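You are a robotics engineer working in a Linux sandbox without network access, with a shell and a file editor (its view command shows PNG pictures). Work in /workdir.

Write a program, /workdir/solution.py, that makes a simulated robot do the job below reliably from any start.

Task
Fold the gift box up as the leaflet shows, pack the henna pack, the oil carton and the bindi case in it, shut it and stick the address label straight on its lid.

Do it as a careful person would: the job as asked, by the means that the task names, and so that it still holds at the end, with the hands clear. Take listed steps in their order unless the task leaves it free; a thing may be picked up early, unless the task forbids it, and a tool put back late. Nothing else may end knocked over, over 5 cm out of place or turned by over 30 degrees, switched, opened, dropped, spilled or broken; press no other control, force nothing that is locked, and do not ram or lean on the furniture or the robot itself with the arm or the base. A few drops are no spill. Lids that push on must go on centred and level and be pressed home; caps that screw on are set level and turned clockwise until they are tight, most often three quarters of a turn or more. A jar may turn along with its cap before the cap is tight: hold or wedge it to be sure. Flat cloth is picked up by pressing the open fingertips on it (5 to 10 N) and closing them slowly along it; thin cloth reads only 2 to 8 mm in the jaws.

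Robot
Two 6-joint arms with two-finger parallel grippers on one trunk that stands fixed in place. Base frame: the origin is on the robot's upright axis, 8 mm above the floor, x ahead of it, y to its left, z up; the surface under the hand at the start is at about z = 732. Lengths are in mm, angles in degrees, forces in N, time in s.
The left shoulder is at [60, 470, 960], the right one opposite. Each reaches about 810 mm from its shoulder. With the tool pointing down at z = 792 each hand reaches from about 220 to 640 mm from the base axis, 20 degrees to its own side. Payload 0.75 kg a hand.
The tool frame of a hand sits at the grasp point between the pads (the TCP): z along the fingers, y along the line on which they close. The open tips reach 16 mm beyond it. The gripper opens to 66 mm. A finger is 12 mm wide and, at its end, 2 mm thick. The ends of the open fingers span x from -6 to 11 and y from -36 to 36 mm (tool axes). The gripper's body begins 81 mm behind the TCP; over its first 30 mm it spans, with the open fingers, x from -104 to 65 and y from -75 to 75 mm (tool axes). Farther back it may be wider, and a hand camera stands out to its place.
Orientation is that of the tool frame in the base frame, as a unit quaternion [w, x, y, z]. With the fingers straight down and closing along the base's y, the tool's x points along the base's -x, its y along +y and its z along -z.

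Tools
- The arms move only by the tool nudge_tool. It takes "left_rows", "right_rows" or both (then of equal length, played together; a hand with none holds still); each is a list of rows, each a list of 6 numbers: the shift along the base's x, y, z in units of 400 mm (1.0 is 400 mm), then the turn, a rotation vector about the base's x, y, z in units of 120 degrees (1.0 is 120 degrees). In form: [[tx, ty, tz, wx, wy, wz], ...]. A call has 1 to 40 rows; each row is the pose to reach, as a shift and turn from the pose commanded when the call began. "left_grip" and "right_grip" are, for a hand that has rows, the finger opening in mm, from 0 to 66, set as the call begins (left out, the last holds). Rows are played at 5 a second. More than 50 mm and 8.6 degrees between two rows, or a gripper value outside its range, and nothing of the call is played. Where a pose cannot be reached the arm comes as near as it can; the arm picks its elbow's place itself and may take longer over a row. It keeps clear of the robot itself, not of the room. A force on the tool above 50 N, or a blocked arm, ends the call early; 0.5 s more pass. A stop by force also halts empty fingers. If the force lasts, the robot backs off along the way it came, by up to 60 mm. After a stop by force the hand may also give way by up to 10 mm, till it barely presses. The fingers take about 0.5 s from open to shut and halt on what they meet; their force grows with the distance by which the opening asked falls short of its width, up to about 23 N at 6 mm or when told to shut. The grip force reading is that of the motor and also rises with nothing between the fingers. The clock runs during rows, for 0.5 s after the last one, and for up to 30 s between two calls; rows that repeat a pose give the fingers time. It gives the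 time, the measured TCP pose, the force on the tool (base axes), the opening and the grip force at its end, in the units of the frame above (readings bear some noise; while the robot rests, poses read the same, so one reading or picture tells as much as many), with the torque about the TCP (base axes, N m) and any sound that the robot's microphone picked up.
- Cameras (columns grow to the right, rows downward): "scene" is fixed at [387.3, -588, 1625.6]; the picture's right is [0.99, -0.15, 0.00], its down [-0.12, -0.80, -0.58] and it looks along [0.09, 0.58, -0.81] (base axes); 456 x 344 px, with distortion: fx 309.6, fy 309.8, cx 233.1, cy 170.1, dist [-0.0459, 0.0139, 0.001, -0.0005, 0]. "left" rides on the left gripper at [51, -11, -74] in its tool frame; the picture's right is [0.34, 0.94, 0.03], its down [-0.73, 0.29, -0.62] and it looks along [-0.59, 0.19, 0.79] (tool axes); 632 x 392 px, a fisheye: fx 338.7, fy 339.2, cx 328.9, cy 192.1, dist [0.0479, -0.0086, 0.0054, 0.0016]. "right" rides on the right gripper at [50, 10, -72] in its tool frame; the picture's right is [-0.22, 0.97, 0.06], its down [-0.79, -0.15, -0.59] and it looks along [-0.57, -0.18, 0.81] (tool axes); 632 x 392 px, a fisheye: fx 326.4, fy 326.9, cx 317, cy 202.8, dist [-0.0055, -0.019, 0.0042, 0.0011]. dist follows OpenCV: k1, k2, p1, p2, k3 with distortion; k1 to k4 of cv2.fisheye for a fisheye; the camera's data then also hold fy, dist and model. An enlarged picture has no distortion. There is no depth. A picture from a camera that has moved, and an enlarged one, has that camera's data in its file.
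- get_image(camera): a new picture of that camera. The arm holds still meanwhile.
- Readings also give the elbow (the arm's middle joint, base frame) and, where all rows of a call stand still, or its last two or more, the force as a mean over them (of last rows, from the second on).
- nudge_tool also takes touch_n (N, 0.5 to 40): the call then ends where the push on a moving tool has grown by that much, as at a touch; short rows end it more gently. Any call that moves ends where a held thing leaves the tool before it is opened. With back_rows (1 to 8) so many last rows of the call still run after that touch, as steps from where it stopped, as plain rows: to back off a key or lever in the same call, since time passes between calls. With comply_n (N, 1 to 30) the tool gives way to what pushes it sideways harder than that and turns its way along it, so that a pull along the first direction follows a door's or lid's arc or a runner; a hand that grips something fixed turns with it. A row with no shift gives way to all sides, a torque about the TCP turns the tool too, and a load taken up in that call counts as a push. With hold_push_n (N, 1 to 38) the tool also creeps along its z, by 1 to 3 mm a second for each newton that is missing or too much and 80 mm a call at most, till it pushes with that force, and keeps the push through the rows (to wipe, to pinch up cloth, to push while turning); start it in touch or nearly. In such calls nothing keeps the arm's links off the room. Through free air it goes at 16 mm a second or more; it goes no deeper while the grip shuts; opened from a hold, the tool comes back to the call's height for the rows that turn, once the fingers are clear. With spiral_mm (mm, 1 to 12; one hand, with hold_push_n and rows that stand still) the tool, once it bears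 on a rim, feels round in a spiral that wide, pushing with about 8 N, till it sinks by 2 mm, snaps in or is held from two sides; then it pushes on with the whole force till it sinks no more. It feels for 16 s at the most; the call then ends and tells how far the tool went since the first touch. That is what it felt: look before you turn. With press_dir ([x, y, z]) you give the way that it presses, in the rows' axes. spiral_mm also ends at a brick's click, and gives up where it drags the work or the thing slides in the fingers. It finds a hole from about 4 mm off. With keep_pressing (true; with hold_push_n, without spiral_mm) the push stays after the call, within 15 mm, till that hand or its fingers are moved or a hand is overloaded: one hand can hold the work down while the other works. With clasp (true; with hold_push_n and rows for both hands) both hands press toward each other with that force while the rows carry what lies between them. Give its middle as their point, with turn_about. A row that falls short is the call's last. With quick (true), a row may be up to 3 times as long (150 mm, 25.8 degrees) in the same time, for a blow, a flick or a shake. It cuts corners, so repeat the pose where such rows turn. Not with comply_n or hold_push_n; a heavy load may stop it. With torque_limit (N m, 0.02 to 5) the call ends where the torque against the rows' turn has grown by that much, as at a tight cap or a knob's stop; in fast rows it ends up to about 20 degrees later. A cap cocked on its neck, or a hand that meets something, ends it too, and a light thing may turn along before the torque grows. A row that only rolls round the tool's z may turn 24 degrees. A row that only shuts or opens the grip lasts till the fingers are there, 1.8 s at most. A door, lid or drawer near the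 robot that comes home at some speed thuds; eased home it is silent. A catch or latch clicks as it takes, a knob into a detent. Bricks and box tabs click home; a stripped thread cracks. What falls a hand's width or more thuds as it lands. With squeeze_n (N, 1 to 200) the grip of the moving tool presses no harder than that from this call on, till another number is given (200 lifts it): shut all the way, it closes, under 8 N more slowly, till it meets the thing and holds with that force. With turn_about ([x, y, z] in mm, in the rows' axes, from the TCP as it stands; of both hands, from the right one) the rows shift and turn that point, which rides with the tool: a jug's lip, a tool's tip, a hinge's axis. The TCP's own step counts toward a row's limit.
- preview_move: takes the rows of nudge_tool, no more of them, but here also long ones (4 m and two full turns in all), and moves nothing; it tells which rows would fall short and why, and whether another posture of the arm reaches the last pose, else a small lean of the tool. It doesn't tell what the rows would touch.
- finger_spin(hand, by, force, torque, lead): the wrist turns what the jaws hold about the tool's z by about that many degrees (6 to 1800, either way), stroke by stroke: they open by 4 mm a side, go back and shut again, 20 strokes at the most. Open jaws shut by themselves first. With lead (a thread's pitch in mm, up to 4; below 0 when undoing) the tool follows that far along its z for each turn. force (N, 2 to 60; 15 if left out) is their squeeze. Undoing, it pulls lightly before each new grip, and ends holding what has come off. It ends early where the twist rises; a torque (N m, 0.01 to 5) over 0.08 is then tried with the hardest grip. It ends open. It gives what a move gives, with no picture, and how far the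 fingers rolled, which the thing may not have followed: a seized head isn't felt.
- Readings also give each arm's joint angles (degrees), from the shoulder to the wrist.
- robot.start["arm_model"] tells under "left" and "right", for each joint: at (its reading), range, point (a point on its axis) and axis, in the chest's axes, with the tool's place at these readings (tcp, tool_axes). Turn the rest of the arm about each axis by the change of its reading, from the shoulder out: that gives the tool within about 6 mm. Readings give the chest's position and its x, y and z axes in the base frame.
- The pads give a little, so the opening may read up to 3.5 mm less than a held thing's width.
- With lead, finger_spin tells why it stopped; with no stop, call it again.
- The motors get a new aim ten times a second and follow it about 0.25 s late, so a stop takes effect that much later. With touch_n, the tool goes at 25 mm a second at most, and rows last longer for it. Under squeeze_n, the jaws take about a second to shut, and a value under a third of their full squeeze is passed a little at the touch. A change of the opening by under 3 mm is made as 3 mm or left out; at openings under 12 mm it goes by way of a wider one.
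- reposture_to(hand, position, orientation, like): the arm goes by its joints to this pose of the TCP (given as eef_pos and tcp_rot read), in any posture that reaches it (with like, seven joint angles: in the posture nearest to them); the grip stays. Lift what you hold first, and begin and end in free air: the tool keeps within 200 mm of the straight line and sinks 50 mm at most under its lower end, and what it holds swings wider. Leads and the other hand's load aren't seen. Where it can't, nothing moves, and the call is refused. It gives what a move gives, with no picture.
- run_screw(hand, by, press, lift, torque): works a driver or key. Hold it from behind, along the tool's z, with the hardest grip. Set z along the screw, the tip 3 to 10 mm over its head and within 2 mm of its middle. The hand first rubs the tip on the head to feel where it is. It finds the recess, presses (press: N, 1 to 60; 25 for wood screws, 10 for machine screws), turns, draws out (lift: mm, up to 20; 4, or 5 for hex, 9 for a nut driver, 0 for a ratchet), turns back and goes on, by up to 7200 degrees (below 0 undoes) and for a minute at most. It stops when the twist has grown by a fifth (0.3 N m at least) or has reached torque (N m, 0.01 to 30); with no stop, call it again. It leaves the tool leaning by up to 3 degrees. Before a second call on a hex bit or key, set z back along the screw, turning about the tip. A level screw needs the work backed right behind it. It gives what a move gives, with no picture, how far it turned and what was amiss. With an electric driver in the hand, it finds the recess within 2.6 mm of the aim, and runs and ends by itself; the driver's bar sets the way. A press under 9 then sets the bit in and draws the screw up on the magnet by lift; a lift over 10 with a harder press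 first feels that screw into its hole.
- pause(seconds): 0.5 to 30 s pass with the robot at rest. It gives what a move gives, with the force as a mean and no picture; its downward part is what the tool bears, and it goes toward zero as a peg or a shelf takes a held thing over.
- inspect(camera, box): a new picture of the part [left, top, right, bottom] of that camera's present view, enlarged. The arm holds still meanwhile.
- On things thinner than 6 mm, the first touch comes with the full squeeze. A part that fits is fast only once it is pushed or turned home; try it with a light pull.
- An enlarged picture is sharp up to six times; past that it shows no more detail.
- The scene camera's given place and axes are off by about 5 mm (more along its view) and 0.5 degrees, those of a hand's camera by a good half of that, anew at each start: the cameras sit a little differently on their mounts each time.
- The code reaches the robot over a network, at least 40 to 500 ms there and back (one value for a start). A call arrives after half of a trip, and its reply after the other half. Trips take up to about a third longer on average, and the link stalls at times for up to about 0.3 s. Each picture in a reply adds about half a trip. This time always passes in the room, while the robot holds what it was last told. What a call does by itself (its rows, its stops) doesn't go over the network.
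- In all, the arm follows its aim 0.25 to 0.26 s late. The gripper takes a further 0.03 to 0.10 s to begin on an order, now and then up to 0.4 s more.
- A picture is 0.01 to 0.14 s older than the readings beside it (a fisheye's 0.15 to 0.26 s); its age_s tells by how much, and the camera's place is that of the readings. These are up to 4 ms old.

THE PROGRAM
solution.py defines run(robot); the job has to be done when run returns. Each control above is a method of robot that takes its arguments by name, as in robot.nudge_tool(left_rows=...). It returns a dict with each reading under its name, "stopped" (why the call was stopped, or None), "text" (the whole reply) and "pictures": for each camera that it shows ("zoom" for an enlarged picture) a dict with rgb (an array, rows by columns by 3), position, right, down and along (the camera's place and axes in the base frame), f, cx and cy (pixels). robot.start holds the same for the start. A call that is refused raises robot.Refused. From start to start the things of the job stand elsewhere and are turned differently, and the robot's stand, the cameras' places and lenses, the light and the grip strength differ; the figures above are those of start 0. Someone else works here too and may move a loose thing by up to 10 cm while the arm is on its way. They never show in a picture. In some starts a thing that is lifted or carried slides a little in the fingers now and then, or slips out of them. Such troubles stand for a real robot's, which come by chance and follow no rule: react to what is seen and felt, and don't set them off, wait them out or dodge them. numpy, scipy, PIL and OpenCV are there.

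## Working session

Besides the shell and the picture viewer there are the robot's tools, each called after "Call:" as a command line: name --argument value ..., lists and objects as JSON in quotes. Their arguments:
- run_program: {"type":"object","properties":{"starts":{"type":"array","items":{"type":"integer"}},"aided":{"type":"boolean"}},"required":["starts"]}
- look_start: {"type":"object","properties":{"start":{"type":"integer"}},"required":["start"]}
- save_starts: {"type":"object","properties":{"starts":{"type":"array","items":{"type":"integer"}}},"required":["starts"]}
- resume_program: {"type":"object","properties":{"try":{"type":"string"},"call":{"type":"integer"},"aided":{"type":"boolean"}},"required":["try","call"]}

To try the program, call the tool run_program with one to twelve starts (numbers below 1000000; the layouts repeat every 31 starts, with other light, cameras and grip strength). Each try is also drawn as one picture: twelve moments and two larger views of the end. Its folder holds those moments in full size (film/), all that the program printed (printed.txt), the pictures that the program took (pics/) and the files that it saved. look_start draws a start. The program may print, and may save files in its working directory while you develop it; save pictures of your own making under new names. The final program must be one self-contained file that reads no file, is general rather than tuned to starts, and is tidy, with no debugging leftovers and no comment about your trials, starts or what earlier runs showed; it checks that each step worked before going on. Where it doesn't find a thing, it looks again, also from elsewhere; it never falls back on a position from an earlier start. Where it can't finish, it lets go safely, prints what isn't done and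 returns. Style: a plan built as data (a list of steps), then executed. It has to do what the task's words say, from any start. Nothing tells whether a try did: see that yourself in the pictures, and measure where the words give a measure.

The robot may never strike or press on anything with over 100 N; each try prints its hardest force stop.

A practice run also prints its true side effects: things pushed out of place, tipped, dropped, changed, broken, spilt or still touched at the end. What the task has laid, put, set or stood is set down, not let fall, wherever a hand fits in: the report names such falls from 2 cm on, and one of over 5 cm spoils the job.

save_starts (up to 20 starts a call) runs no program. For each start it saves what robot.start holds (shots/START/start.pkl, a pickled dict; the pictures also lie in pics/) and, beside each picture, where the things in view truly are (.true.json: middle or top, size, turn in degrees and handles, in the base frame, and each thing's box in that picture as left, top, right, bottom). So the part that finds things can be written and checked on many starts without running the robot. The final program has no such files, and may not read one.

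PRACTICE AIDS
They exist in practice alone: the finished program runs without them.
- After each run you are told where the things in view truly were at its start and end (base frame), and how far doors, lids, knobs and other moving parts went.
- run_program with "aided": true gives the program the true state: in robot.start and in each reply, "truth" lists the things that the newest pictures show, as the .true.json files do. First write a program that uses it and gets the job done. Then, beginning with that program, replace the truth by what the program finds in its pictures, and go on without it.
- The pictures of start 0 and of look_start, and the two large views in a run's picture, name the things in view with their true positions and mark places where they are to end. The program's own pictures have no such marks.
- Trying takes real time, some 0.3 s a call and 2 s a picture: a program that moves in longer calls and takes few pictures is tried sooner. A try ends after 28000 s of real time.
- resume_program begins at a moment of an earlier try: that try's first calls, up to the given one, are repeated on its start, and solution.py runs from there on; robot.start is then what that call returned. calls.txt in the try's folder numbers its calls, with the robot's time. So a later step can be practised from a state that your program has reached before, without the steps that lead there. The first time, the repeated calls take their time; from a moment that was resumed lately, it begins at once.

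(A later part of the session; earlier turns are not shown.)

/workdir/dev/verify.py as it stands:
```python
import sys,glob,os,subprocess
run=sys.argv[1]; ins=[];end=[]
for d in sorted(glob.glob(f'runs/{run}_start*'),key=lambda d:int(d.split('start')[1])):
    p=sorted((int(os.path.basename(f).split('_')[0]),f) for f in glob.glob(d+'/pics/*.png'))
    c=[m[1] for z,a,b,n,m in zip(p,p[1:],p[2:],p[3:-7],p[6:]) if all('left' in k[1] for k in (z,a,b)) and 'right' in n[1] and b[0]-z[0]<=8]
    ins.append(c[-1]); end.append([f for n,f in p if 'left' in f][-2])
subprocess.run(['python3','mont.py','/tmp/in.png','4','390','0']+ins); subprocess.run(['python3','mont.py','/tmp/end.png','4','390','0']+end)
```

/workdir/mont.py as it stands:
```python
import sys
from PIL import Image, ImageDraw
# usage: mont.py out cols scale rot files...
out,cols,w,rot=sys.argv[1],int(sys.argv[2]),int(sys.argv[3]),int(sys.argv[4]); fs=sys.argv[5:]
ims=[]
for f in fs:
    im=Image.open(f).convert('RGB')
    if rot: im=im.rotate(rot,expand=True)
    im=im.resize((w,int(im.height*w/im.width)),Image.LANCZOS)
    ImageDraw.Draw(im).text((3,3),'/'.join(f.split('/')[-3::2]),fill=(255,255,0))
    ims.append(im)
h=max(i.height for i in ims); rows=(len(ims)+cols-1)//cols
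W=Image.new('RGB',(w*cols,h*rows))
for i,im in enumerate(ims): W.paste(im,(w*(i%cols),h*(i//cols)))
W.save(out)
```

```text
truly, at the start (base frame, mm): gift box middle [305.0, -57.0, 740.0], turned -98.0 degrees; henna pack middle [422.0, 180.0, 755.0], turned -22.0 degrees; gift box inside top [309.0, -58.0, 741.0], turned -98.0 degrees; oil carton middle [404.0, 274.0, 757.0], turned 109.0 degrees; bindi case middle [434.0, 352.0, 754.0], turned 36.0 degrees; address label middle [322.0, -452.0, 813.0], turned -86.0 degrees; gift board middle [418.0, 267.0, 742.0], turned 170.0 degrees; gift box left inner wall middle [330.0, 115.0, 740.0], turned to -0.0 degrees (shut 90.0, open 0.0); gift box left wall top middle [326.0, 86.0, 740.0], turned to -0.0 degrees (shut 90.0, open 0.0); gift box left outer wall middle [322.0, 57.0, 740.0], turned to -0.0 degrees (shut 90.0, open 0.0); gift box left back ear middle [396.0, 38.0, 740.0], turned to 0.0 degrees (shut 90.0, open 0.0); gift box front wall middle [228.0, -46.0, 740.0], turned to 0.0 degrees (shut 90.0, open 0.0); gift box right outer wall middle [289.0, -171.0, 740.0], turned to -0.0 degrees (shut 90.0, open 0.0); gift box right front ear middle [214.0, -152.0, 740.0], turned to -0.0 degrees (shut 90.0, open 0.0); gift box left front ear middle [245.0, 60.0, 740.0], turned to -0.0 degrees (shut 90.0, open 0.0); gift box back wall middle [383.0, -68.0, 740.0], turned to -0.0 degrees (shut 90.0, open 0.0)
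truly, at the end (base frame, mm): gift box inside top [387.0, 0.0, 741.0], turned -92.0 degrees; address label middle [385.0, 0.0, 792.0], turned -93.0 degrees; label feeder middle [366.0, -449.0, 776.0], turned -86.0 degrees; gift board middle [417.0, 267.0, 742.0], turned 170.0 degrees; gift box right wall top middle [380.0, -85.0, 793.0], turned to 83.5 degrees (shut 90.0, open 0.0); gift box left wall top middle [385.0, 86.0, 792.0], turned to 94.9 degrees (shut 90.0, open 0.0); gift box right outer wall middle [380.0, -88.0, 766.0], turned to 89.5 degrees (shut 90.0, open 0.0); gift box right front ear middle [351.0, -84.0, 765.0], turned to 89.4 degrees (shut 90.0, open 0.0); gift box left outer wall middle [385.0, 89.0, 766.0], turned to 89.5 degrees (shut 90.0, open 0.0); gift box right inner wall middle [380.0, -81.0, 768.0], turned to 95.7 degrees (shut 90.0, open 0.0); gift box right lid wing middle [381.0, -77.0, 771.0], turned to 88.8 degrees (shut 90.0, open 0.0); gift box left inner wall middle [385.0, 82.0, 766.0], turned to 84.4 degrees (shut 90.0, open 0.0); gift box lid middle [383.0, 1.0, 790.0], turned to 91.5 degrees (shut 90.0, open 0.0)
truly, parts that move: gift box left inner wall turns from 90 (shut) to 0 (open) degrees: -0 at the start, -0 to 109.6 on the way, 84.4 at the end; gift box left wall top turns from 90 (shut) to 0 (open) degrees: -0 at the start, -0.5 to 99.6 on the way, 94.9 at the end; gift box left outer wall turns from 90 (shut) to 0 (open) degrees: -0 at the start, -1.1 to 90.5 on the way, 89.5 at the end; gift box left back ear turns from 90 (shut) to 0 (open) degrees: 0 at the start, -2.9 to 155.2 on the way, 89.4 at the end; gift box front wall turns from 90 (shut) to 0 (open) degrees: 0 at the start, 0 to 135.4 on the way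, 89.3 at the end; gift box right outer wall turns from 90 (shut) to 0 (open) degrees: -0 at the start, -0 to 91.5 on the way, 89.5 at the end; gift box right front ear turns from 90 (shut) to 0 (open) degrees: -0 at the start, -2.1 to 151.3 on the way, 89.4 at the end; gift box left front ear turns from 90 (shut) to 0 (open) degrees: -0 at the start, -2.1 to 152.6 on the way, 89.4 at the end
The box is folded, packed, shut and labelled.

start 192: the program ran to its end; ended at 1742 s after 726 calls; force stops 0; side effects: none; picture: runs/145_start192/film.png
truly, at the start (base frame, mm): gift box middle [293.0, -26.0, 736.0], turned -83.0 degrees; henna pack middle [430.0, 285.0, 751.0], turned 56.0 degrees; gift box inside top [297.0, -26.0, 737.0], turned -83.0 degrees; oil carton middle [380.0, 329.0, 753.0], turned 7.0 degrees; bindi case middle [370.0, 414.0, 752.0], turned 83.0 degrees; address label middle [292.0, -370.0, 810.0], turned -116.0 degrees; gift box front wall middle [216.0, -36.0, 736.0], turned to 0.0 degrees (shut 90.0, open 0.0); gift box right outer wall middle [308.0, -140.0, 736.0], turned to -0.0 degrees (shut 90.0, open 0.0); gift box back wall middle [371.0, -16.0, 736.0], turned to -0.0 degrees (shut 90.0, open 0.0); gift box right front ear middle [231.0, -142.0, 736.0], turned to -0.0 degrees (shut 90.0, open 0.0); gift box right wall top middle [311.0, -170.0, 736.0], turned to -0.0 degrees (shut 90.0, open 0.0); gift board middle [390.0, 351.0, 739.0], turned -149.0 degrees; gift box right back ear middle [383.0, -123.0, 736.0], turned to 0.0 degrees (shut 90.0, open 0.0); gift box left outer wall middle [279.0, 88.0, 736.0], turned to -0.0 degrees (shut 90.0, open 0.0); gift box left front ear middle [204.0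, 71.0, 736.0], turned to -0.0 degrees (shut 90.0, open 0.0); gift box right inner wall middle [315.0, -199.0, 736.0], turned to -0.0 degrees (shut 90.0, open 0.0)
truly, at the end (base frame, mm): address label middle [382.0, -8.0, 789.0], turned -88.0 degrees; label feeder middle [331.0, -390.0, 772.0], turned -116.0 degrees; gift board middle [390.0, 351.0, 739.0], turned -149.0 degrees; gift box right wall top middle [383.0, -90.0, 789.0], turned to 87.6 degrees (shut 90.0, open 0.0); gift box left wall top middle [377.0, 80.0, 789.0], turned to 94.8 degrees (shut 90.0, open 0.0); gift box right outer wall middle [383.0, -93.0, 763.0], turned to 89.5 degrees (shut 90.0, open 0.0); gift box left outer wall middle [377.0, 84.0, 763.0], turned to 89.5 degrees (shut 90.0, open 0.0); gift box right inner wall middle [383.0, -86.0, 763.0], turned to 91.6 degrees (shut 90.0, open 0.0); gift box left lid wing middle [378.0, 73.0, 767.0], turned to 88.8 degrees (shut 90.0, open 0.0); gift box left inner wall middle [378.0, 77.0, 763.0], turned to 84.4 degrees (shut 90.0, open 0.0); gift box lid middle [381.0, -5.0, 787.0], turned to 91.5 degrees (shut 90.0, open 0.0)
truly, parts that move: gift box front wall turns from 90 (shut) to 0 (open) degrees: 0 at the start, 0 to 138 on the way, 89.3 at the end; gift box right outer wall turns from 90 (shut) to 0 (open) degrees: -0 at the start, -0.9 to 91.4 on the way, 89.5 at the end; gift box back wall turns from 90 (shut) to 0 (open) degrees: -0 at the start, -0 to 109.4 on the way, 91.1 at the end; gift box right front ear turns from 90 (shut) to 0 (open) degrees: -0 at the start, -7.1 to 159.3 on the way, 89.4 at the end; gift box right wall top turns from 90 (shut) to 0 (open) degrees: -0 at the start, -0.3 to 99 on the way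, 87.6 at the end; gift box right back ear turns from 90 (shut) to 0 (open) degrees: 0 at the start, -1 to 150.2 on the way, 89.4 at the end; gift box left outer wall turns from 90 (shut) to 0 (open) degrees: -0 at the start, -1.6 to 90.5 on the way, 89.5 at the end; gift box left front ear turns from 90 (shut) to 0 (open) degrees: -0 at the start, -7.1 to 159 on the way, 89.4 at the end
The box is folded, packed, shut and labelled.

start 193: the program ran to its end; ended at 1591 s after 703 calls; force stops 0; side effects: none; picture: runs/145_start193/film.png
truly, at the start (base frame, mm): gift box middle [372.0, -31.0, 738.0], turned -73.0 degrees; henna pack middle [600.0, 404.0, 753.0], turned 4.0 degrees; gift box inside top [376.0, -30.0, 739.0], turned -73.0 degrees; oil carton middle [557.0, 334.0, 755.0], turned -29.0 degrees; bindi case middle [582.0, 258.0, 752.0], turned 45.0 degrees; address label middle [297.0, -369.0, 811.0], turned -123.0 degrees; gift box front wall middle [298.0, -54.0, 738.0], turned to 0.0 degrees (shut 90.0, open 0.0); gift box right front ear middle [331.0, -156.0, 738.0], turned to -0.0 degrees (shut 90.0, open 0.0); gift box right outer wall middle [406.0, -141.0, 738.0], turned to -0.0 degrees (shut 90.0, open 0.0); gift box right wall top middle [415.0, -170.0, 738.0], turned to -0.0 degrees (shut 90.0, open 0.0); gift box back wall middle [447.0, -8.0, 738.0], turned to -0.0 degrees (shut 90.0, open 0.0); gift box right back ear middle [477.0, -111.0, 738.0], turned to 0.0 degrees (shut 90.0, open 0.0); gift box right inner wall middle [423.0, -197.0, 738.0], turned to -0.0 degrees (shut 90.0, open 0.0); gift box left inner wall middle [321.0, 135.0, 738.0], turned to -0.0 degrees (shut 90.0, open 0.0); gift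 box left front ear middle [267.0, 49.0, 738.0], turned to -0.0 degrees (shut 90.0, open 0.0); gift board middle [583.0, 331.0, 740.0], turned -14.0 degrees
truly, at the end (base frame, mm): address label middle [385.0, 25.0, 790.0], turned -92.0 degrees; label feeder middle [334.0, -393.0, 774.0], turned -123.0 degrees; gift box left wall top middle [387.0, 112.0, 790.0], turned to 94.8 degrees (shut 90.0, open 0.0); gift box left outer wall middle [387.0, 116.0, 764.0], turned to 89.5 degrees (shut 90.0, open 0.0); gift box left lid wing middle [387.0, 105.0, 769.0], turned to 88.8 degrees (shut 90.0, open 0.0); gift box left inner wall middle [387.0, 109.0, 764.0], turned to 84.4 degrees (shut 90.0, open 0.0); gift board middle [583.0, 331.0, 740.0], turned -14.0 degrees; gift box right wall top middle [381.0, -58.0, 790.0], turned to 93.6 degrees (shut 90.0, open 0.0); gift box right outer wall middle [381.0, -61.0, 764.0], turned to 89.5 degrees (shut 90.0, open 0.0); gift box right inner wall middle [381.0, -54.0, 764.0], turned to 85.6 degrees (shut 90.0, open 0.0); gift box lid middle [384.0, 27.0, 788.0], turned to 91.5 degrees (shut 90.0, open 0.0); gift box front wall middle [332.0, 29.0, 764.0], turned to 89.3 degrees (shut 90.0, open 0.0); gift box tuck flap middle [335.0, 29.0, 763.0], turned to 88.0 degrees (shut 90.0, open 0.0); gift box back wall middle [435.0, 25.0, 764.0], turned to 91.2 degrees (shut 90.0, open 0.0)
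truly, parts that move: gift box front wall turns from 90 (shut) to 0 (open) degrees: 0 at the start, 0 to 138.4 on the way, 89.3 at the end; gift box right front ear turns from 90 (shut) to 0 (open) degrees: -0 at the start, -7.9 to 158.5 on the way, 89.4 at the end; gift box right outer wall turns from 90 (shut) to 0 (open) degrees: -0 at the start, -0 to 91.4 on the way, 89.5 at the end; gift box right wall top turns from 90 (shut) to 0 (open) degrees: -0 at the start, -0.5 to 98.8 on the way, 93.6 at the end; gift box back wall turns from 90 (shut) to 0 (open) degrees: -0 at the start, -0 to 109.3 on the way, 91.2 at the end; gift box right back ear turns from 90 (shut) to 0 (open) degrees: 0 at the start, -6.1 to 149.9 on the way, 89.4 at the end; gift box right inner wall turns from 90 (shut) to 0 (open) degrees: -0 at the start, -0 to 110.2 on the way, 85.6 at the end; gift box left inner wall turns from 90 (shut) to 0 (open) degrees: -0 at the start, -0 to 110 on the way, 84.4 at the end
The box is folded, packed, shut and labelled.

start 194: the program ran to its end; ended at 1694 s after 739 calls; force stops 0; side effects: none; picture: runs/145_start194/film.png
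truly, at the start (base frame, mm): gift box middle [335.0, 2.0, 751.0], turned -88.0 degrees; henna pack middle [397.0, 277.0, 766.0], turned -52.0 degrees; gift box inside top [339.0, 2.0, 752.0], turned -88.0 degrees; oil carton middle [489.0, 335.0, 768.0], turned 27.0 degrees; bindi case middle [554.0, 380.0, 765.0], turned 37.0 degrees; address label middle [341.0, -351.0, 825.0], turned -93.0 degrees; gift box back wall middle [413.0, 4.0, 751.0], turned to -0.0 degrees (shut 90.0, open 0.0); gift box right outer wall middle [339.0, -113.0, 751.0], turned to -0.0 degrees (shut 90.0, open 0.0); gift box front wall middle [257.0, -1.0, 751.0], turned to 0.0 degrees (shut 90.0, open 0.0); gift box right back ear middle [415.0, -103.0, 751.0], turned to 0.0 degrees (shut 90.0, open 0.0); gift box right wall top middle [340.0, -143.0, 751.0], turned to -0.0 degrees (shut 90.0, open 0.0); gift box right front ear middle [262.0, -108.0, 751.0], turned to -0.0 degrees (shut 90.0, open 0.0); gift box right inner wall middle [341.0, -172.0, 751.0], turned to -0.0 degrees (shut 90.0, open 0.0); gift box lid middle [489.0, 7.0, 751.0], turned to -0.0 degrees (shut 90.0, open 0.0); gift box left outer wall middle [331.0, 117.0, 751.0], turned to -0.0 degrees (shut 90.0, open 0.0); gift box left back ear middle [408.0, 111.0, 751.0], turned to 0.0 degrees (shut 90.0, open 0.0)
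truly, at the end (base frame, mm): address label middle [381.0, -354.0, 825.0], turned -90.0 degrees; label feeder middle [385.0, -353.0, 787.0], turned -93.0 degrees; gift board middle [488.0, 346.0, 753.0], turned 132.0 degrees; gift box right wall top middle [375.0, -81.0, 804.0], turned to 94.7 degrees (shut 90.0, open 0.0); gift box left wall top middle [370.0, 90.0, 804.0], turned to 92.4 degrees (shut 90.0, open 0.0); gift box right outer wall middle [375.0, -84.0, 778.0], turned to 89.5 degrees (shut 90.0, open 0.0); gift box left outer wall middle [370.0, 93.0, 778.0], turned to 89.5 degrees (shut 90.0, open 0.0); gift box right inner wall middle [375.0, -77.0, 778.0], turned to 84.5 degrees (shut 90.0, open 0.0); gift box right lid wing middle [375.0, -73.0, 783.0], turned to 88.8 degrees (shut 90.0, open 0.0); gift box left inner wall middle [370.0, 86.0, 778.0], turned to 86.8 degrees (shut 90.0, open 0.0); gift box left lid wing middle [371.0, 82.0, 783.0], turned to 88.8 degrees (shut 90.0, open 0.0); gift box left back ear middle [398.0, 90.0, 776.0], turned to 89.4 degrees (shut 90.0, open 0.0); gift box lid middle [373.0, 4.0, 802.0], turned to 91.5 degrees (shut 90.0, open 0.0); gift box front wall middle [320.0, 3.0, 777.0], turned to 89.3 degrees (shut 90.0, open 0.0); gift box tuck flap middle [324.0, 3.0, 776.0], turned to 88.0 degrees (shut 90.0, open 0.0)
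truly, parts that move: gift box back wall turns from 90 (shut) to 0 (open) degrees: -0 at the start, -0 to 108.7 on the way, 91.1 at the end; gift box right outer wall turns from 90 (shut) to 0 (open) degrees: -0 at the start, -0.9 to 92 on the way, 89.5 at the end; gift box front wall turns from 90 (shut) to 0 (open) degrees: 0 at the start, 0 to 137.1 on the way, 89.3 at the end; gift box right back ear turns from 90 (shut) to 0 (open) degrees: 0 at the start, -4.4 to 155.1 on the way, 89.4 at the end; gift box right wall top turns from 90 (shut) to 0 (open) degrees: -0 at the start, -0.6 to 99.1 on the way, 94.7 at the end; gift box right front ear turns from 90 (shut) to 0 (open) degrees: -0 at the start, -5.2 to 156 on the way, 89.4 at the end; gift box right inner wall turns from 90 (shut) to 0 (open) degrees: -0 at the start, -0 to 110.6 on the way, 84.5 at the end; gift box lid turns from 90 (shut) to 0 (open) degrees: -0 at the start, -1.6 to 91.5 on the way, 91.5 at the end
Could not peel the label off its feeder: its check failed. Not done: peel the label off its feeder; stick the label on the lid.

start 195: the program ran to its end; ended at 1510 s after 714 calls; force stops 0; side effects: none; picture: runs/145_start195/film.png
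truly, at the start (base frame, mm): gift box middle [356.0, 79.0, 750.0], turned -119.0 degrees; henna pack middle [260.0, 308.0, 765.0], turned -14.0 degrees; gift box inside top [360.0, 77.0, 752.0], turned -119.0 degrees; oil carton middle [314.0, 393.0, 767.0], turned -103.0 degrees; bindi case middle [326.0, 472.0, 764.0], turned -25.0 degrees; address label middle [417.0, -300.0, 824.0], turned -65.0 degrees; gift box right outer wall middle [301.0, -22.0, 750.0], turned to -0.0 degrees (shut 90.0, open 0.0); gift box right front ear middle [238.0, 22.0, 750.0], turned to -0.0 degrees (shut 90.0, open 0.0); gift box right wall top middle [287.0, -48.0, 750.0], turned to -0.0 degrees (shut 90.0, open 0.0); gift box front wall middle [288.0, 116.0, 750.0], turned to 0.0 degrees (shut 90.0, open 0.0); gift box right inner wall middle [273.0, -74.0, 750.0], turned to 0.0 degrees (shut 90.0, open 0.0); gift box right back ear middle [372.0, -52.0, 750.0], turned to 0.0 degrees (shut 90.0, open 0.0); gift box back wall middle [425.0, 42.0, 750.0], turned to -0.0 degrees (shut 90.0, open 0.0); gift box right lid wing middle [446.0, -80.0, 750.0], turned to 0.0 degrees (shut 90.0, open 0.0); gift board middle [287.0, 398.0, 752.0], turned 172.0 degrees; gift box left front ear middle [340.0, 210.0, 750.0], turned to -0.0 degrees (shut 90.0, open 0.0)
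truly, at the end (base frame, mm): address label middle [387.0, -2.0, 803.0], turned -89.0 degrees; gift board middle [287.0, 398.0, 752.0], turned 172.0 degrees; label feeder middle [457.0, -281.0, 786.0], turned -65.0 degrees; gift box right wall top middle [387.0, -87.0, 803.0], turned to 89.2 degrees (shut 90.0, open 0.0); gift box left wall top middle [384.0, 84.0, 803.0], turned to 94.9 degrees (shut 90.0, open 0.0); gift box right outer wall middle [387.0, -90.0, 777.0], turned to 89.5 degrees (shut 90.0, open 0.0); gift box right inner wall middle [387.0, -83.0, 778.0], turned to 90.0 degrees (shut 90.0, open 0.0); gift box right lid wing middle [388.0, -79.0, 782.0], turned to 88.8 degrees (shut 90.0, open 0.0); gift box left outer wall middle [384.0, 87.0, 777.0], turned to 89.5 degrees (shut 90.0, open 0.0); gift box left inner wall middle [384.0, 80.0, 777.0], turned to 84.3 degrees (shut 90.0, open 0.0); gift box lid middle [386.0, -2.0, 801.0], turned to 91.5 degrees (shut 90.0, open 0.0); gift box front wall middle [334.0, -2.0, 776.0], turned to 89.3 degrees (shut 90.0, open 0.0); gift box tuck flap middle [337.0, -2.0, 776.0], turned to 88.0 degrees (shut 90.0, open 0.0)
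truly, parts that move: gift box right outer wall turns from 90 (shut) to 0 (open) degrees: -0 at the start, -0.1 to 91.1 on the way, 89.5 at the end; gift box right front ear turns from 90 (shut) to 0 (open) degrees: -0 at the start, -8.3 to 160 on the way, 89.4 at the end; gift box right wall top turns from 90 (shut) to 0 (open) degrees: -0 at the start, -0.5 to 98.2 on the way, 89.2 at the end; gift box front wall turns from 90 (shut) to 0 (open) degrees: 0 at the start, 0 to 138.6 on the way, 89.3 at the end; gift box right inner wall turns from 90 (shut) to 0 (open) degrees: 0 at the start, 0 to 110 on the way, 90 at the end; gift box right back ear turns from 90 (shut) to 0 (open) degrees: 0 at the start, -5.1 to 148.5 on the way, 89.4 at the end; gift box back wall turns from 90 (shut) to 0 (open) degrees: -0 at the start, -0 to 110.9 on the way, 91.2 at the end; gift box right lid wing turns from 90 (shut) to 0 (open) degrees: 0 at the start, -20.4 to 145.2 on the way, 88.8 at the end
The box is folded, packed, shut and labelled.

start 196: the program ran to its end; ended at 1764 s after 780 calls; force stops 0; side effects: none; picture: runs/145_start196/film.png
truly, at the start (base frame, mm): gift box middle [300.0, -40.0, 746.0], turned -97.0 degrees; henna pack middle [500.0, 186.0, 762.0], turned -12.0 degrees; gift box inside top [304.0, -41.0, 748.0], turned -97.0 degrees; oil carton middle [502.0, 261.0, 764.0], turned -129.0 degrees; bindi case middle [542.0, 363.0, 761.0], turned 74.0 degrees; address label middle [340.0, -368.0, 820.0], turned -106.0 degrees; gift box right back ear middle [364.0, -156.0, 746.0], turned to 0.0 degrees (shut 90.0, open 0.0); gift box back wall middle [378.0, -49.0, 746.0], turned to -0.0 degrees (shut 90.0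, open 0.0); gift box right outer wall middle [287.0, -154.0, 746.0], turned to -0.0 degrees (shut 90.0, open 0.0); gift box right wall top middle [284.0, -184.0, 746.0], turned to -0.0 degrees (shut 90.0, open 0.0); gift box right lid wing middle [443.0, -154.0, 746.0], turned to 0.0 degrees (shut 90.0, open 0.0); gift box lid middle [454.0, -58.0, 746.0], turned to -0.0 degrees (shut 90.0, open 0.0); gift box right inner wall middle [280.0, -213.0, 746.0], turned to -0.0 degrees (shut 90.0, open 0.0); gift box right front ear middle [212.0, -138.0, 746.0], turned to -0.0 degrees (shut 90.0, open 0.0); gift box front wall middle [223.0, -31.0, 746.0], turned to 0.0 degrees (shut 90.0, open 0.0); gift box left back ear middle [389.0, 57.0, 746.0], turned to 0.0 degrees (shut 90.0, open 0.0)
truly, at the end (base frame, mm): gift box inside top [387.0, -1.0, 748.0], turned -87.0 degrees; address label middle [384.0, -2.0, 799.0], turned -87.0 degrees; label feeder middle [382.0, -380.0, 782.0], turned -106.0 degrees; gift board middle [522.0, 283.0, 749.0], turned 163.0 degrees; gift box left wall top middle [378.0, 84.0, 799.0], turned to 94.8 degrees (shut 90.0, open 0.0); gift box right wall top middle [388.0, -87.0, 799.0], turned to 92.3 degrees (shut 90.0, open 0.0); gift box left outer wall middle [378.0, 87.0, 773.0], turned to 89.5 degrees (shut 90.0, open 0.0); gift box right outer wall middle [388.0, -90.0, 773.0], turned to 89.5 degrees (shut 90.0, open 0.0); gift box left inner wall middle [378.0, 80.0, 773.0], turned to 84.4 degrees (shut 90.0, open 0.0); gift box right inner wall middle [387.0, -83.0, 773.0], turned to 86.9 degrees (shut 90.0, open 0.0); gift box right lid wing middle [388.0, -79.0, 778.0], turned to 88.8 degrees (shut 90.0, open 0.0); gift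 box lid middle [383.0, -1.0, 797.0], turned to 91.5 degrees (shut 90.0, open 0.0); gift box front wall middle [331.0, -4.0, 772.0], turned to 89.3 degrees (shut 90.0, open 0.0); gift box tuck flap middle [334.0, -4.0, 772.0], turned to 88.0 degrees (shut 90.0, open 0.0)
truly, parts that move: gift box right back ear turns from 90 (shut) to 0 (open) degrees: 0 at the start, -1.1 to 148.1 on the way, 89.4 at the end; gift box back wall turns from 90 (shut) to 0 (open) degrees: -0 at the start, -0 to 108.3 on the way, 91.1 at the end; gift box right outer wall turns from 90 (shut) to 0 (open) degrees: -0 at the start, -0 to 90.8 on the way, 89.5 at the end; gift box right wall top turns from 90 (shut) to 0 (open) degrees: -0 at the start, -0 to 99.1 on the way, 92.3 at the end; gift box right lid wing turns from 90 (shut) to 0 (open) degrees: 0 at the start, -0.2 to 146.6 on the way, 88.8 at the end; gift box lid turns from 90 (shut) to 0 (open) degrees: -0 at the start, -2 to 91.5 on the way, 91.5 at the end; gift box right inner wall turns from 90 (shut) to 0 (open) degrees: -0 at the start, -0 to 115.5 on the way, 86.9 at the end; gift box right front ear turns from 90 (shut) to 0 (open) degrees: -0 at the start, -6.8 to 155.9 on the way, 89.4 at the end
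Trouble at 'pack the henna pack': the henna pack slipped out of the fingers.
The box is folded, packed, shut and labelled.

start 197: the program ran to its end; ended at 1501 s after 693 calls; force stops 0; side effects: none; picture: runs/145_start197/film.png
truly, at the start (base frame, mm): gift box middle [373.0, 26.0, 741.0], turned -101.0 degrees; henna pack middle [505.0, 242.0, 756.0], turned -20.0 degrees; gift box inside top [377.0, 25.0, 743.0], turned -101.0 degrees; oil carton middle [501.0, 334.0, 759.0], turned 65.0 degrees; bindi case middle [537.0, 418.0, 755.0], turned -166.0 degrees; address label middle [471.0, -363.0, 815.0], turned -122.0 degrees; gift box left inner wall middle [406.0, 196.0, 741.0], turned to -0.0 degrees (shut 90.0, open 0.0); gift board middle [514.0, 336.0, 744.0], turned 170.0 degrees; gift box left wall top middle [401.0, 168.0, 741.0], turned to -0.0 degrees (shut 90.0, open 0.0); gift box left outer wall middle [395.0, 139.0, 741.0], turned to -0.0 degrees (shut 90.0, open 0.0); gift box left front ear middle [318.0, 146.0, 741.0], turned to -0.0 degrees (shut 90.0, open 0.0); gift box left back ear middle [469.0, 116.0, 741.0], turned to 0.0 degrees (shut 90.0, open 0.0); gift box right outer wall middle [351.0, -87.0, 741.0], turned to -0.0 degrees (shut 90.0, open 0.0); gift box right wall top middle [345.0, -116.0, 741.0], turned to -0.0 degrees (shut 90.0, open 0.0); gift box right inner wall middle [339.0, -145.0, 741.0], turned to 0.0 degrees (shut 90.0, open 0.0); gift box right front ear middle [277.0, -65.0, 741.0], turned to -0.0 degrees (shut 90.0, open 0.0)
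truly, at the end (base frame, mm): address label middle [381.0, -6.0, 794.0], turned -89.0 degrees; label feeder middle [509.0, -387.0, 777.0], turned -122.0 degrees; gift board middle [514.0, 336.0, 744.0], turned 170.0 degrees; gift box right wall top middle [382.0, -90.0, 795.0], turned to 85.3 degrees (shut 90.0, open 0.0); gift box left wall top middle [378.0, 80.0, 794.0], turned to 94.7 degrees (shut 90.0, open 0.0); gift box right outer wall middle [382.0, -93.0, 768.0], turned to 89.5 degrees (shut 90.0, open 0.0); gift box left outer wall middle [378.0, 84.0, 768.0], turned to 89.5 degrees (shut 90.0, open 0.0); gift box right inner wall middle [382.0, -86.0, 769.0], turned to 93.9 degrees (shut 90.0, open 0.0); gift box right lid wing middle [383.0, -82.0, 773.0], turned to 88.8 degrees (shut 90.0, open 0.0); gift box left inner wall middle [378.0, 76.0, 768.0], turned to 84.5 degrees (shut 90.0, open 0.0); gift box lid middle [381.0, -5.0, 792.0], turned to 91.5 degrees (shut 90.0, open 0.0)
truly, parts that move: gift box left inner wall turns from 90 (shut) to 0 (open) degrees: -0 at the start, -0 to 113.1 on the way, 84.5 at the end; gift box left wall top turns from 90 (shut) to 0 (open) degrees: -0 at the start, -0.5 to 99.4 on the way, 94.7 at the end; gift box left outer wall turns from 90 (shut) to 0 (open) degrees: -0 at the start, -0 to 90.5 on the way, 89.5 at the end; gift box left front ear turns from 90 (shut) to 0 (open) degrees: -0 at the start, -2.1 to 156 on the way, 89.4 at the end; gift box left back ear turns from 90 (shut) to 0 (open) degrees: 0 at the start, -3.1 to 155.7 on the way, 89.4 at the end; gift box right outer wall turns from 90 (shut) to 0 (open) degrees: -0 at the start, -0 to 91.7 on the way, 89.5 at the end; gift box right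 wall top turns from 90 (shut) to 0 (open) degrees: -0 at the start, -0 to 99.2 on the way, 85.3 at the end; gift box right inner wall turns from 90 (shut) to 0 (open) degrees: 0 at the start, 0 to 115.1 on the way, 93.9 at the end
The box is folded, packed, shut and labelled.

start 198: the program ran to its end; ended at 1659 s after 691 calls; force stops 0; side effects: none; picture: runs/145_start198/film.png
truly, at the start (base frame, mm): gift box middle [324.0, -16.0, 744.0], turned -91.0 degrees; henna pack middle [565.0, 366.0, 758.0], turned 132.0 degrees; gift box inside top [328.0, -16.0, 745.0], turned -91.0 degrees; oil carton middle [484.0, 341.0, 762.0], turned -70.0 degrees; bindi case middle [451.0, 245.0, 758.0], turned -143.0 degrees; address label middle [367.0, -391.0, 818.0], turned -120.0 degrees; gift box left inner wall middle [326.0, 158.0, 744.0], turned to -0.0 degrees (shut 90.0, open 0.0); gift box right front ear middle [246.0, -122.0, 744.0], turned to -0.0 degrees (shut 90.0, open 0.0); gift box front wall middle [246.0, -15.0, 744.0], turned to 0.0 degrees (shut 90.0, open 0.0); gift box left wall top middle [326.0, 129.0, 744.0], turned to -0.0 degrees (shut 90.0, open 0.0); gift box right outer wall middle [322.0, -131.0, 744.0], turned to -0.0 degrees (shut 90.0, open 0.0); gift box left outer wall middle [325.0, 99.0, 744.0], turned to -0.0 degrees (shut 90.0, open 0.0); gift box right wall top middle [322.0, -160.0, 744.0], turned to -0.0 degrees (shut 90.0, open 0.0); gift box left front ear middle [249.0, 93.0, 744.0], turned to -0.0 degrees (shut 90.0, open 0.0); gift box right inner wall middle [321.0, -189.0, 744.0], turned to -0.0 degrees (shut 90.0, open 0.0); gift box right back ear middle [399.0, -124.0, 744.0],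 turned to 0.0 degrees (shut 90.0, open 0.0)
truly, at the end (base frame, mm): address label middle [377.0, -1.0, 796.0], turned -87.0 degrees; label feeder middle [405.0, -413.0, 780.0], turned -120.0 degrees; gift board middle [501.0, 317.0, 746.0], turned -43.0 degrees; gift box right wall top middle [381.0, -83.0, 797.0], turned to 84.6 degrees (shut 90.0, open 0.0); gift box left wall top middle [372.0, 87.0, 797.0], turned to 94.5 degrees (shut 90.0, open 0.0); gift box right outer wall middle [382.0, -87.0, 771.0], turned to 89.5 degrees (shut 90.0, open 0.0); gift box left outer wall middle [372.0, 90.0, 771.0], turned to 89.5 degrees (shut 90.0, open 0.0); gift box right inner wall middle [381.0, -80.0, 772.0], turned to 94.6 degrees (shut 90.0, open 0.0); gift box left inner wall middle [373.0, 83.0, 771.0], turned to 84.7 degrees (shut 90.0, open 0.0); gift box lid middle [377.0, 2.0, 795.0], turned to 91.5 degrees (shut 90.0, open 0.0)
truly, parts that move: gift box left inner wall turns from 90 (shut) to 0 (open) degrees: -0 at the start, -0 to 112.1 on the way, 84.7 at the end; gift box right front ear turns from 90 (shut) to 0 (open) degrees: -0 at the start, -2.1 to 154.9 on the way, 89.4 at the end; gift box front wall turns from 90 (shut) to 0 (open) degrees: 0 at the start, 0 to 135.5 on the way, 89.3 at the end; gift box left wall top turns from 90 (shut) to 0 (open) degrees: -0 at the start, -0.6 to 98.7 on the way, 94.5 at the end; gift box right outer wall turns from 90 (shut) to 0 (open) degrees: -0 at the start, -0 to 91.9 on the way, 89.5 at the end; gift box left outer wall turns from 90 (shut) to 0 (open) degrees: -0 at the start, -0.6 to 90.5 on the way, 89.5 at the end; gift box right wall top turns from 90 (shut) to 0 (open) degrees: -0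 at the start, -0 to 98.9 on the way, 84.6 at the end; gift box left front ear turns from 90 (shut) to 0 (open) degrees: -0 at the start, -2.1 to 154.9 on the way, 89.4 at the end
The box is folded, packed, shut and labelled.

start 199: the program ran to its end; ended at 1524 s after 713 calls; force stops 0; side effects: none; picture: runs/145_start199/film.png
truly, at the start (base frame, mm): gift box middle [376.0, -114.0, 750.0], turned -100.0 degrees; henna pack middle [558.0, 292.0, 764.0], turned 127.0 degrees; gift box inside top [379.0, -115.0, 751.0], turned -100.0 degrees; oil carton middle [492.0, 243.0, 767.0], turned -151.0 degrees; bindi case middle [403.0, 224.0, 763.0], turned -34.0 degrees; address label middle [387.0, -433.0, 823.0], turned -126.0 degrees; gift box right outer wall middle [355.0, -227.0, 750.0], turned to -0.0 degrees (shut 90.0, open 0.0); gift box back wall middle [452.0, -128.0, 750.0], turned to -0.0 degrees (shut 90.0, open 0.0); gift box right back ear middle [432.0, -233.0, 750.0], turned to 0.0 degrees (shut 90.0, open 0.0); gift box right wall top middle [350.0, -257.0, 750.0], turned to -0.0 degrees (shut 90.0, open 0.0); gift box front wall middle [299.0, -101.0, 750.0], turned to 0.0 degrees (shut 90.0, open 0.0); gift box right front ear middle [281.0, -206.0, 750.0], turned to -0.0 degrees (shut 90.0, open 0.0); gift box right inner wall middle [345.0, -285.0, 750.0], turned to -0.0 degrees (shut 90.0, open 0.0); gift box lid middle [528.0, -142.0, 750.0], turned to -0.0 degrees (shut 90.0, open 0.0); gift box right lid wing middle [511.0, -236.0, 750.0], turned to 0.0 degrees (shut 90.0, open 0.0); gift box left outer wall middle [396.0, -1.0, 750.0], turned to -0.0 degrees (shut 90.0, open 0.0)
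truly, at the end (base frame, mm): address label middle [394.0, 2.0, 802.0], turned -87.0 degrees; label feeder middle [423.0, -458.0, 786.0], turned -126.0 degrees; gift board middle [473.0, 235.0, 752.0], turned -59.0 degrees; gift box left wall top middle [390.0, 88.0, 803.0], turned to 84.3 degrees (shut 90.0, open 0.0); gift box right wall top middle [398.0, -83.0, 803.0], turned to 92.7 degrees (shut 90.0, open 0.0); gift box left outer wall middle [390.0, 91.0, 776.0], turned to 89.5 degrees (shut 90.0, open 0.0); gift box left inner wall middle [390.0, 84.0, 778.0], turned to 94.9 degrees (shut 90.0, open 0.0); gift box right front ear middle [368.0, -84.0, 775.0], turned to 89.4 degrees (shut 90.0, open 0.0); gift box right outer wall middle [398.0, -86.0, 776.0], turned to 89.5 degrees (shut 90.0, open 0.0); gift box right inner wall middle [398.0, -79.0, 777.0], turned to 86.5 degrees (shut 90.0, open 0.0); gift box right lid wing middle [398.0, -75.0, 781.0], turned to 88.8 degrees (shut 90.0, open 0.0); gift box lid middle [395.0, 2.0, 800.0], turned to 91.5 degrees (shut 90.0, open 0.0); gift box front wall middle [342.0, 0.0, 776.0], turned to 89.3 degrees (shut 90.0, open 0.0)
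truly, parts that move: gift box right outer wall turns from 90 (shut) to 0 (open) degrees: -0 at the start, -0 to 90.9 on the way, 89.5 at the end; gift box back wall turns from 90 (shut) to 0 (open) degrees: -0 at the start, -0 to 109.4 on the way, 91.2 at the end; gift box right back ear turns from 90 (shut) to 0 (open) degrees: 0 at the start, -1 to 152.7 on the way, 89.4 at the end; gift box right wall top turns from 90 (shut) to 0 (open) degrees: -0 at the start, -0.1 to 98.6 on the way, 92.7 at the end; gift box front wall turns from 90 (shut) to 0 (open) degrees: 0 at the start, 0 to 136.6 on the way, 89.3 at the end; gift box right front ear turns from 90 (shut) to 0 (open) degrees: -0 at the start, -4.2 to 155 on the way, 89.4 at the end; gift box right inner wall turns from 90 (shut) to 0 (open) degrees: -0 at the start, -0 to 112.4 on the way, 86.5 at the end; gift box lid turns from 90 (shut) to 0 (open) degrees: -0 at the start, -0.8 to 91.5 on the way, 91.5 at the end
The box is folded, packed, shut and labelled.
```

```bash
cd /workdir && cmp solution.py dev/solution_145.py && python3 dev/verify.py 145 && ls runs/145_start194 runs/145_start194/pics | tail -40 && cat runs/145_start194/printed.txt | tail -30
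```

```text
687_right.json
687_right.png
706_left.json
706_left.png
707_right.json
707_right.png
709_right.json
709_right.png
715_right.json
715_right.png
718_right.json
718_right.png
731_left.json
731_left.png
733_left.json
733_left.png
740_right.json
740_right.png
742_right.json
742_right.png
745_right.json
745_right.png
748_right.json
748_right.png
761_left.json
761_left.png
763_left.json
763_left.png
769_right.json
769_right.png
772_right.json
772_right.png
775_right.json
775_right.png
778_right.json
778_right.png
791_left.json
791_left.png
793_left.json
793_left.png
Could not peel the label off its feeder: its check failed. Not done: peel the label off its feeder; stick the label on the lid.
```

```bash
cd /workdir && cat src/65_label*
```

```text
    # ------------------------------------------------------------ the label

    @staticmethod
    def hook(point, lean, width=66, angle=0):
        """The nearer fingertip under the label's end. Till the label has risen, the other finger must stay above the feeder."""
        depth = np.interp(angle, (25, 58), (min(10, 66 * sin(lean) - 3), 10))
        return at(point, attitude(lean, 0, -90), (2, -width / 2, -depth))

    def go_over_label(self):
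        """Gives the frame of the feeder's edge, and the most that the robot's body lets the hand lean there."""
        edge = compose(self.find(LABEL).pose, (vec(-15, 0, 0), np.eye(3)))
        self.travel("right", self.placed("right", self.hook((-20, 0, 45), 9), edge), 105)
        for lean in (15, 12, 9, 7):
            hooking, pinching = self.hook((-34, 0, 0), lean), self.hook((-15, 0, 16), lean, 0, 58)
            if self.rig.would_reach("right", [self.placed("right", waypoint, edge) for waypoint in (hooking, pinching)]):
                return edge, lean
        return edge, 5

    def nudge_feeder(self, edge, distance):
        """Ease the feeder away from the robot's body, with the open fingers astride its farther front corner.

        It goes in short strokes, with a push that grows while the fingers lag behind.
        """
        arm, side, done, push = self.arms["right"], np.copysign(1, yaw_of(edge)), 0.0, 8.0

        def spot(x, z, force=0.0):
            return at((x - 6, 50 * side, z), rz(28 * side) @ attitude(-6, 0, -90), (2, -33, 0), (force, 0, force / 5))

        self.move("right", [spot(-12, 45)], grip=66, dwell=2, frame=edge)
        self.move("right", [spot(-12, -14), spot(-2, -14)], 25, frame=edge)
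        while done < distance - 3 and push < 34:
            aim = min(distance, done + 8)
            self.move("right", [spot(done, -14, push), spot(aim, -14, push)], 25, dwell=1, frame=edge)
            lag = (arm.goal[0] - arm.tip[0]) @ edge[1][:, 0]
            done, push = aim - lag, push + lag / 2
        self.move("right", [spot(done - 12, z) for z in (-14, 45)], 40, frame=edge)

    def peel_label(self):
        """Hook the label's free end upward with one fingertip, pinch it and peel it off the feeder."""
        self.rest(HANDS)
        hinge, (edge, lean) = Hinge((0, 0, 0), (-1, 0, 0)), self.go_over_label()
        if lean < 9 and self.feeder_leeway > 8:
            self.nudge_feeder(edge, self.feeder_leeway)
            before, (edge, lean) = edge, self.go_over_label()
            self.feeder_leeway -= np.linalg.norm(edge[0] - before[0])
        self.move("right", [self.hook((-31, 0, z), lean) for z in (25, 1)], 60, dwell=1, frame=edge)
        self.move("right", [self.hook(hinge.behind(a, 23 - a / 40, 0), lean, 66, a) for a in sweep(0, 58)], 25, dwell=1, frame=edge)
        for width, dwell in ((44, 0), (22, 0), (0, 4)):
            self.move("right", [self.hook(hinge.behind(58, 21.5, 0), lean, width, 58)], 55, width, dwell, edge)
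        self.move("right", [self.hook(point, lean, 0, 58) for point in ((0, 0, 45), (15, 0, 75), (25, 0, 110))], 30, frame=edge)

    def holds_label(self):
        """Hold the label aslant over the lid, and see with the other hand's camera how it sits in the fingers."""
        self.things.pop(LABEL, None)
        over = self.placed("right", at((0, 0, LID_HEIGHT + 58), attitude(42, 0, -90)))
        self.travel("right", over, 150)
        self.rig.move({"right": [over]}, dwell=1)
        guess = Block(LABEL, (apply(self.arms["right"].tip, (2, 0, 22.6)), self.box[1] @ ry(48)), USUAL_SIZES[LABEL])
        views = []
        for point, r in (((45, 105, 140), attitude(-12, 25, -105)), ((90, 85, 150), attitude(-12, 18, -130))):
            self.move("left", [at(point, r)], 150, grip=66, dwell=1)
            views.append(self.rig.look("left"))
        self.stand_by("left")
        label, shares = fit_block(views, guess, (4, 4, 0.01, 0.01, 4, 8, 0.01, 0.01, 0.01), (30, 20, 12, 8, 5, 4))
        log('  in hand', shares, apply(invert(guess.pose), label.pose[0]), turn_of(guess.pose[1].T @ label.pose[1]))  # DEV
        if shares.mean() > 0.42:
            self.things[LABEL] = label
        return LABEL in self.things

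    def stick_label(self):
        """Set the label's far end on the lid, lay it down, pin that end, let go and press the rest on."""
        hinge, (centre, axes) = Hinge((LID_MIDDLE + 37, 0, LID_HEIGHT), (-1, 0, 0)), self.things[LABEL].pose
        pinch, r = self.unplaced("right", self.arms["right"].tip, (centre, axes))
        r = ry(48) @ rz(atan2(r[1, 2], r[0, 2])) @ ry(-48) @ attitude(42, 0, -90)
        path = [hinge.behind(a, 39 - pinch[0] - (48 - a) / 20, 0) + (0, pinch[1], 0) for a in sweep(48, 8)]
        self.move("right", [at(point, r) for point in [path[0] + 8 * UP] + path], 30)
        pressing, edge = attitude(-10, 55, -90), (10, 0, 0)

        def press(x, above=0.0, force=0.0):
            return at((LID_MIDDLE + x, 0, LID_HEIGHT + above), pressing, edge, -force * UP)

        self.move("left", [at((25, 120, 130), pressing, edge), press(27, 10)], 140, grip=0)
        self.move("left", [press(27), press(27, 0, 7)], 30, dwell=2)
        self.move("right", [at(path[-1], r, (0, -5, 0))], 30, grip=10, dwell=2)
        self.move("right", [at(path[-1] + shift, r, (0, -5, 0)) for shift in ((-20, 0, 6), (-25, 20, 40))], 35)
        self.stand_by("right")
        for x in sweep(32, -32, 13):
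            self.move("left", [press(x, 12), press(x), press(x, 0, 6), press(x, 0, 6), press(x), press(x, 12)], 40)

    def label_sits(self):
        """Whether the label is seen to lie straight in the middle of the lid."""
        self.survey({"lid": 91})
        self.rest("right")
        views = list(itertools.islice(self.look_round("left", apply(self.box, (LID_MIDDLE, 0, LID_HEIGHT)), 210), 2))
        guess = search_block(views, LABEL, USUAL_SIZES[LABEL], self.box[0][2] + LID_HEIGHT, self.box[0], 60)
        label, shares = fit_block(views, guess, (4, 4, 1, 1, 2, 5, 0.01, 0.01, 0.01), (6, 4, 4))
        position, _ = pose = compose(invert(self.box), label.pose)
        log('  label', shares, position, yaw_of(pose))  # DEV
        return shares.mean() > 0.5 and np.hypot(position[0] - LID_MIDDLE, position[1]) < 15 and abs(wrap(yaw_of(pose), 180)) < 8
```

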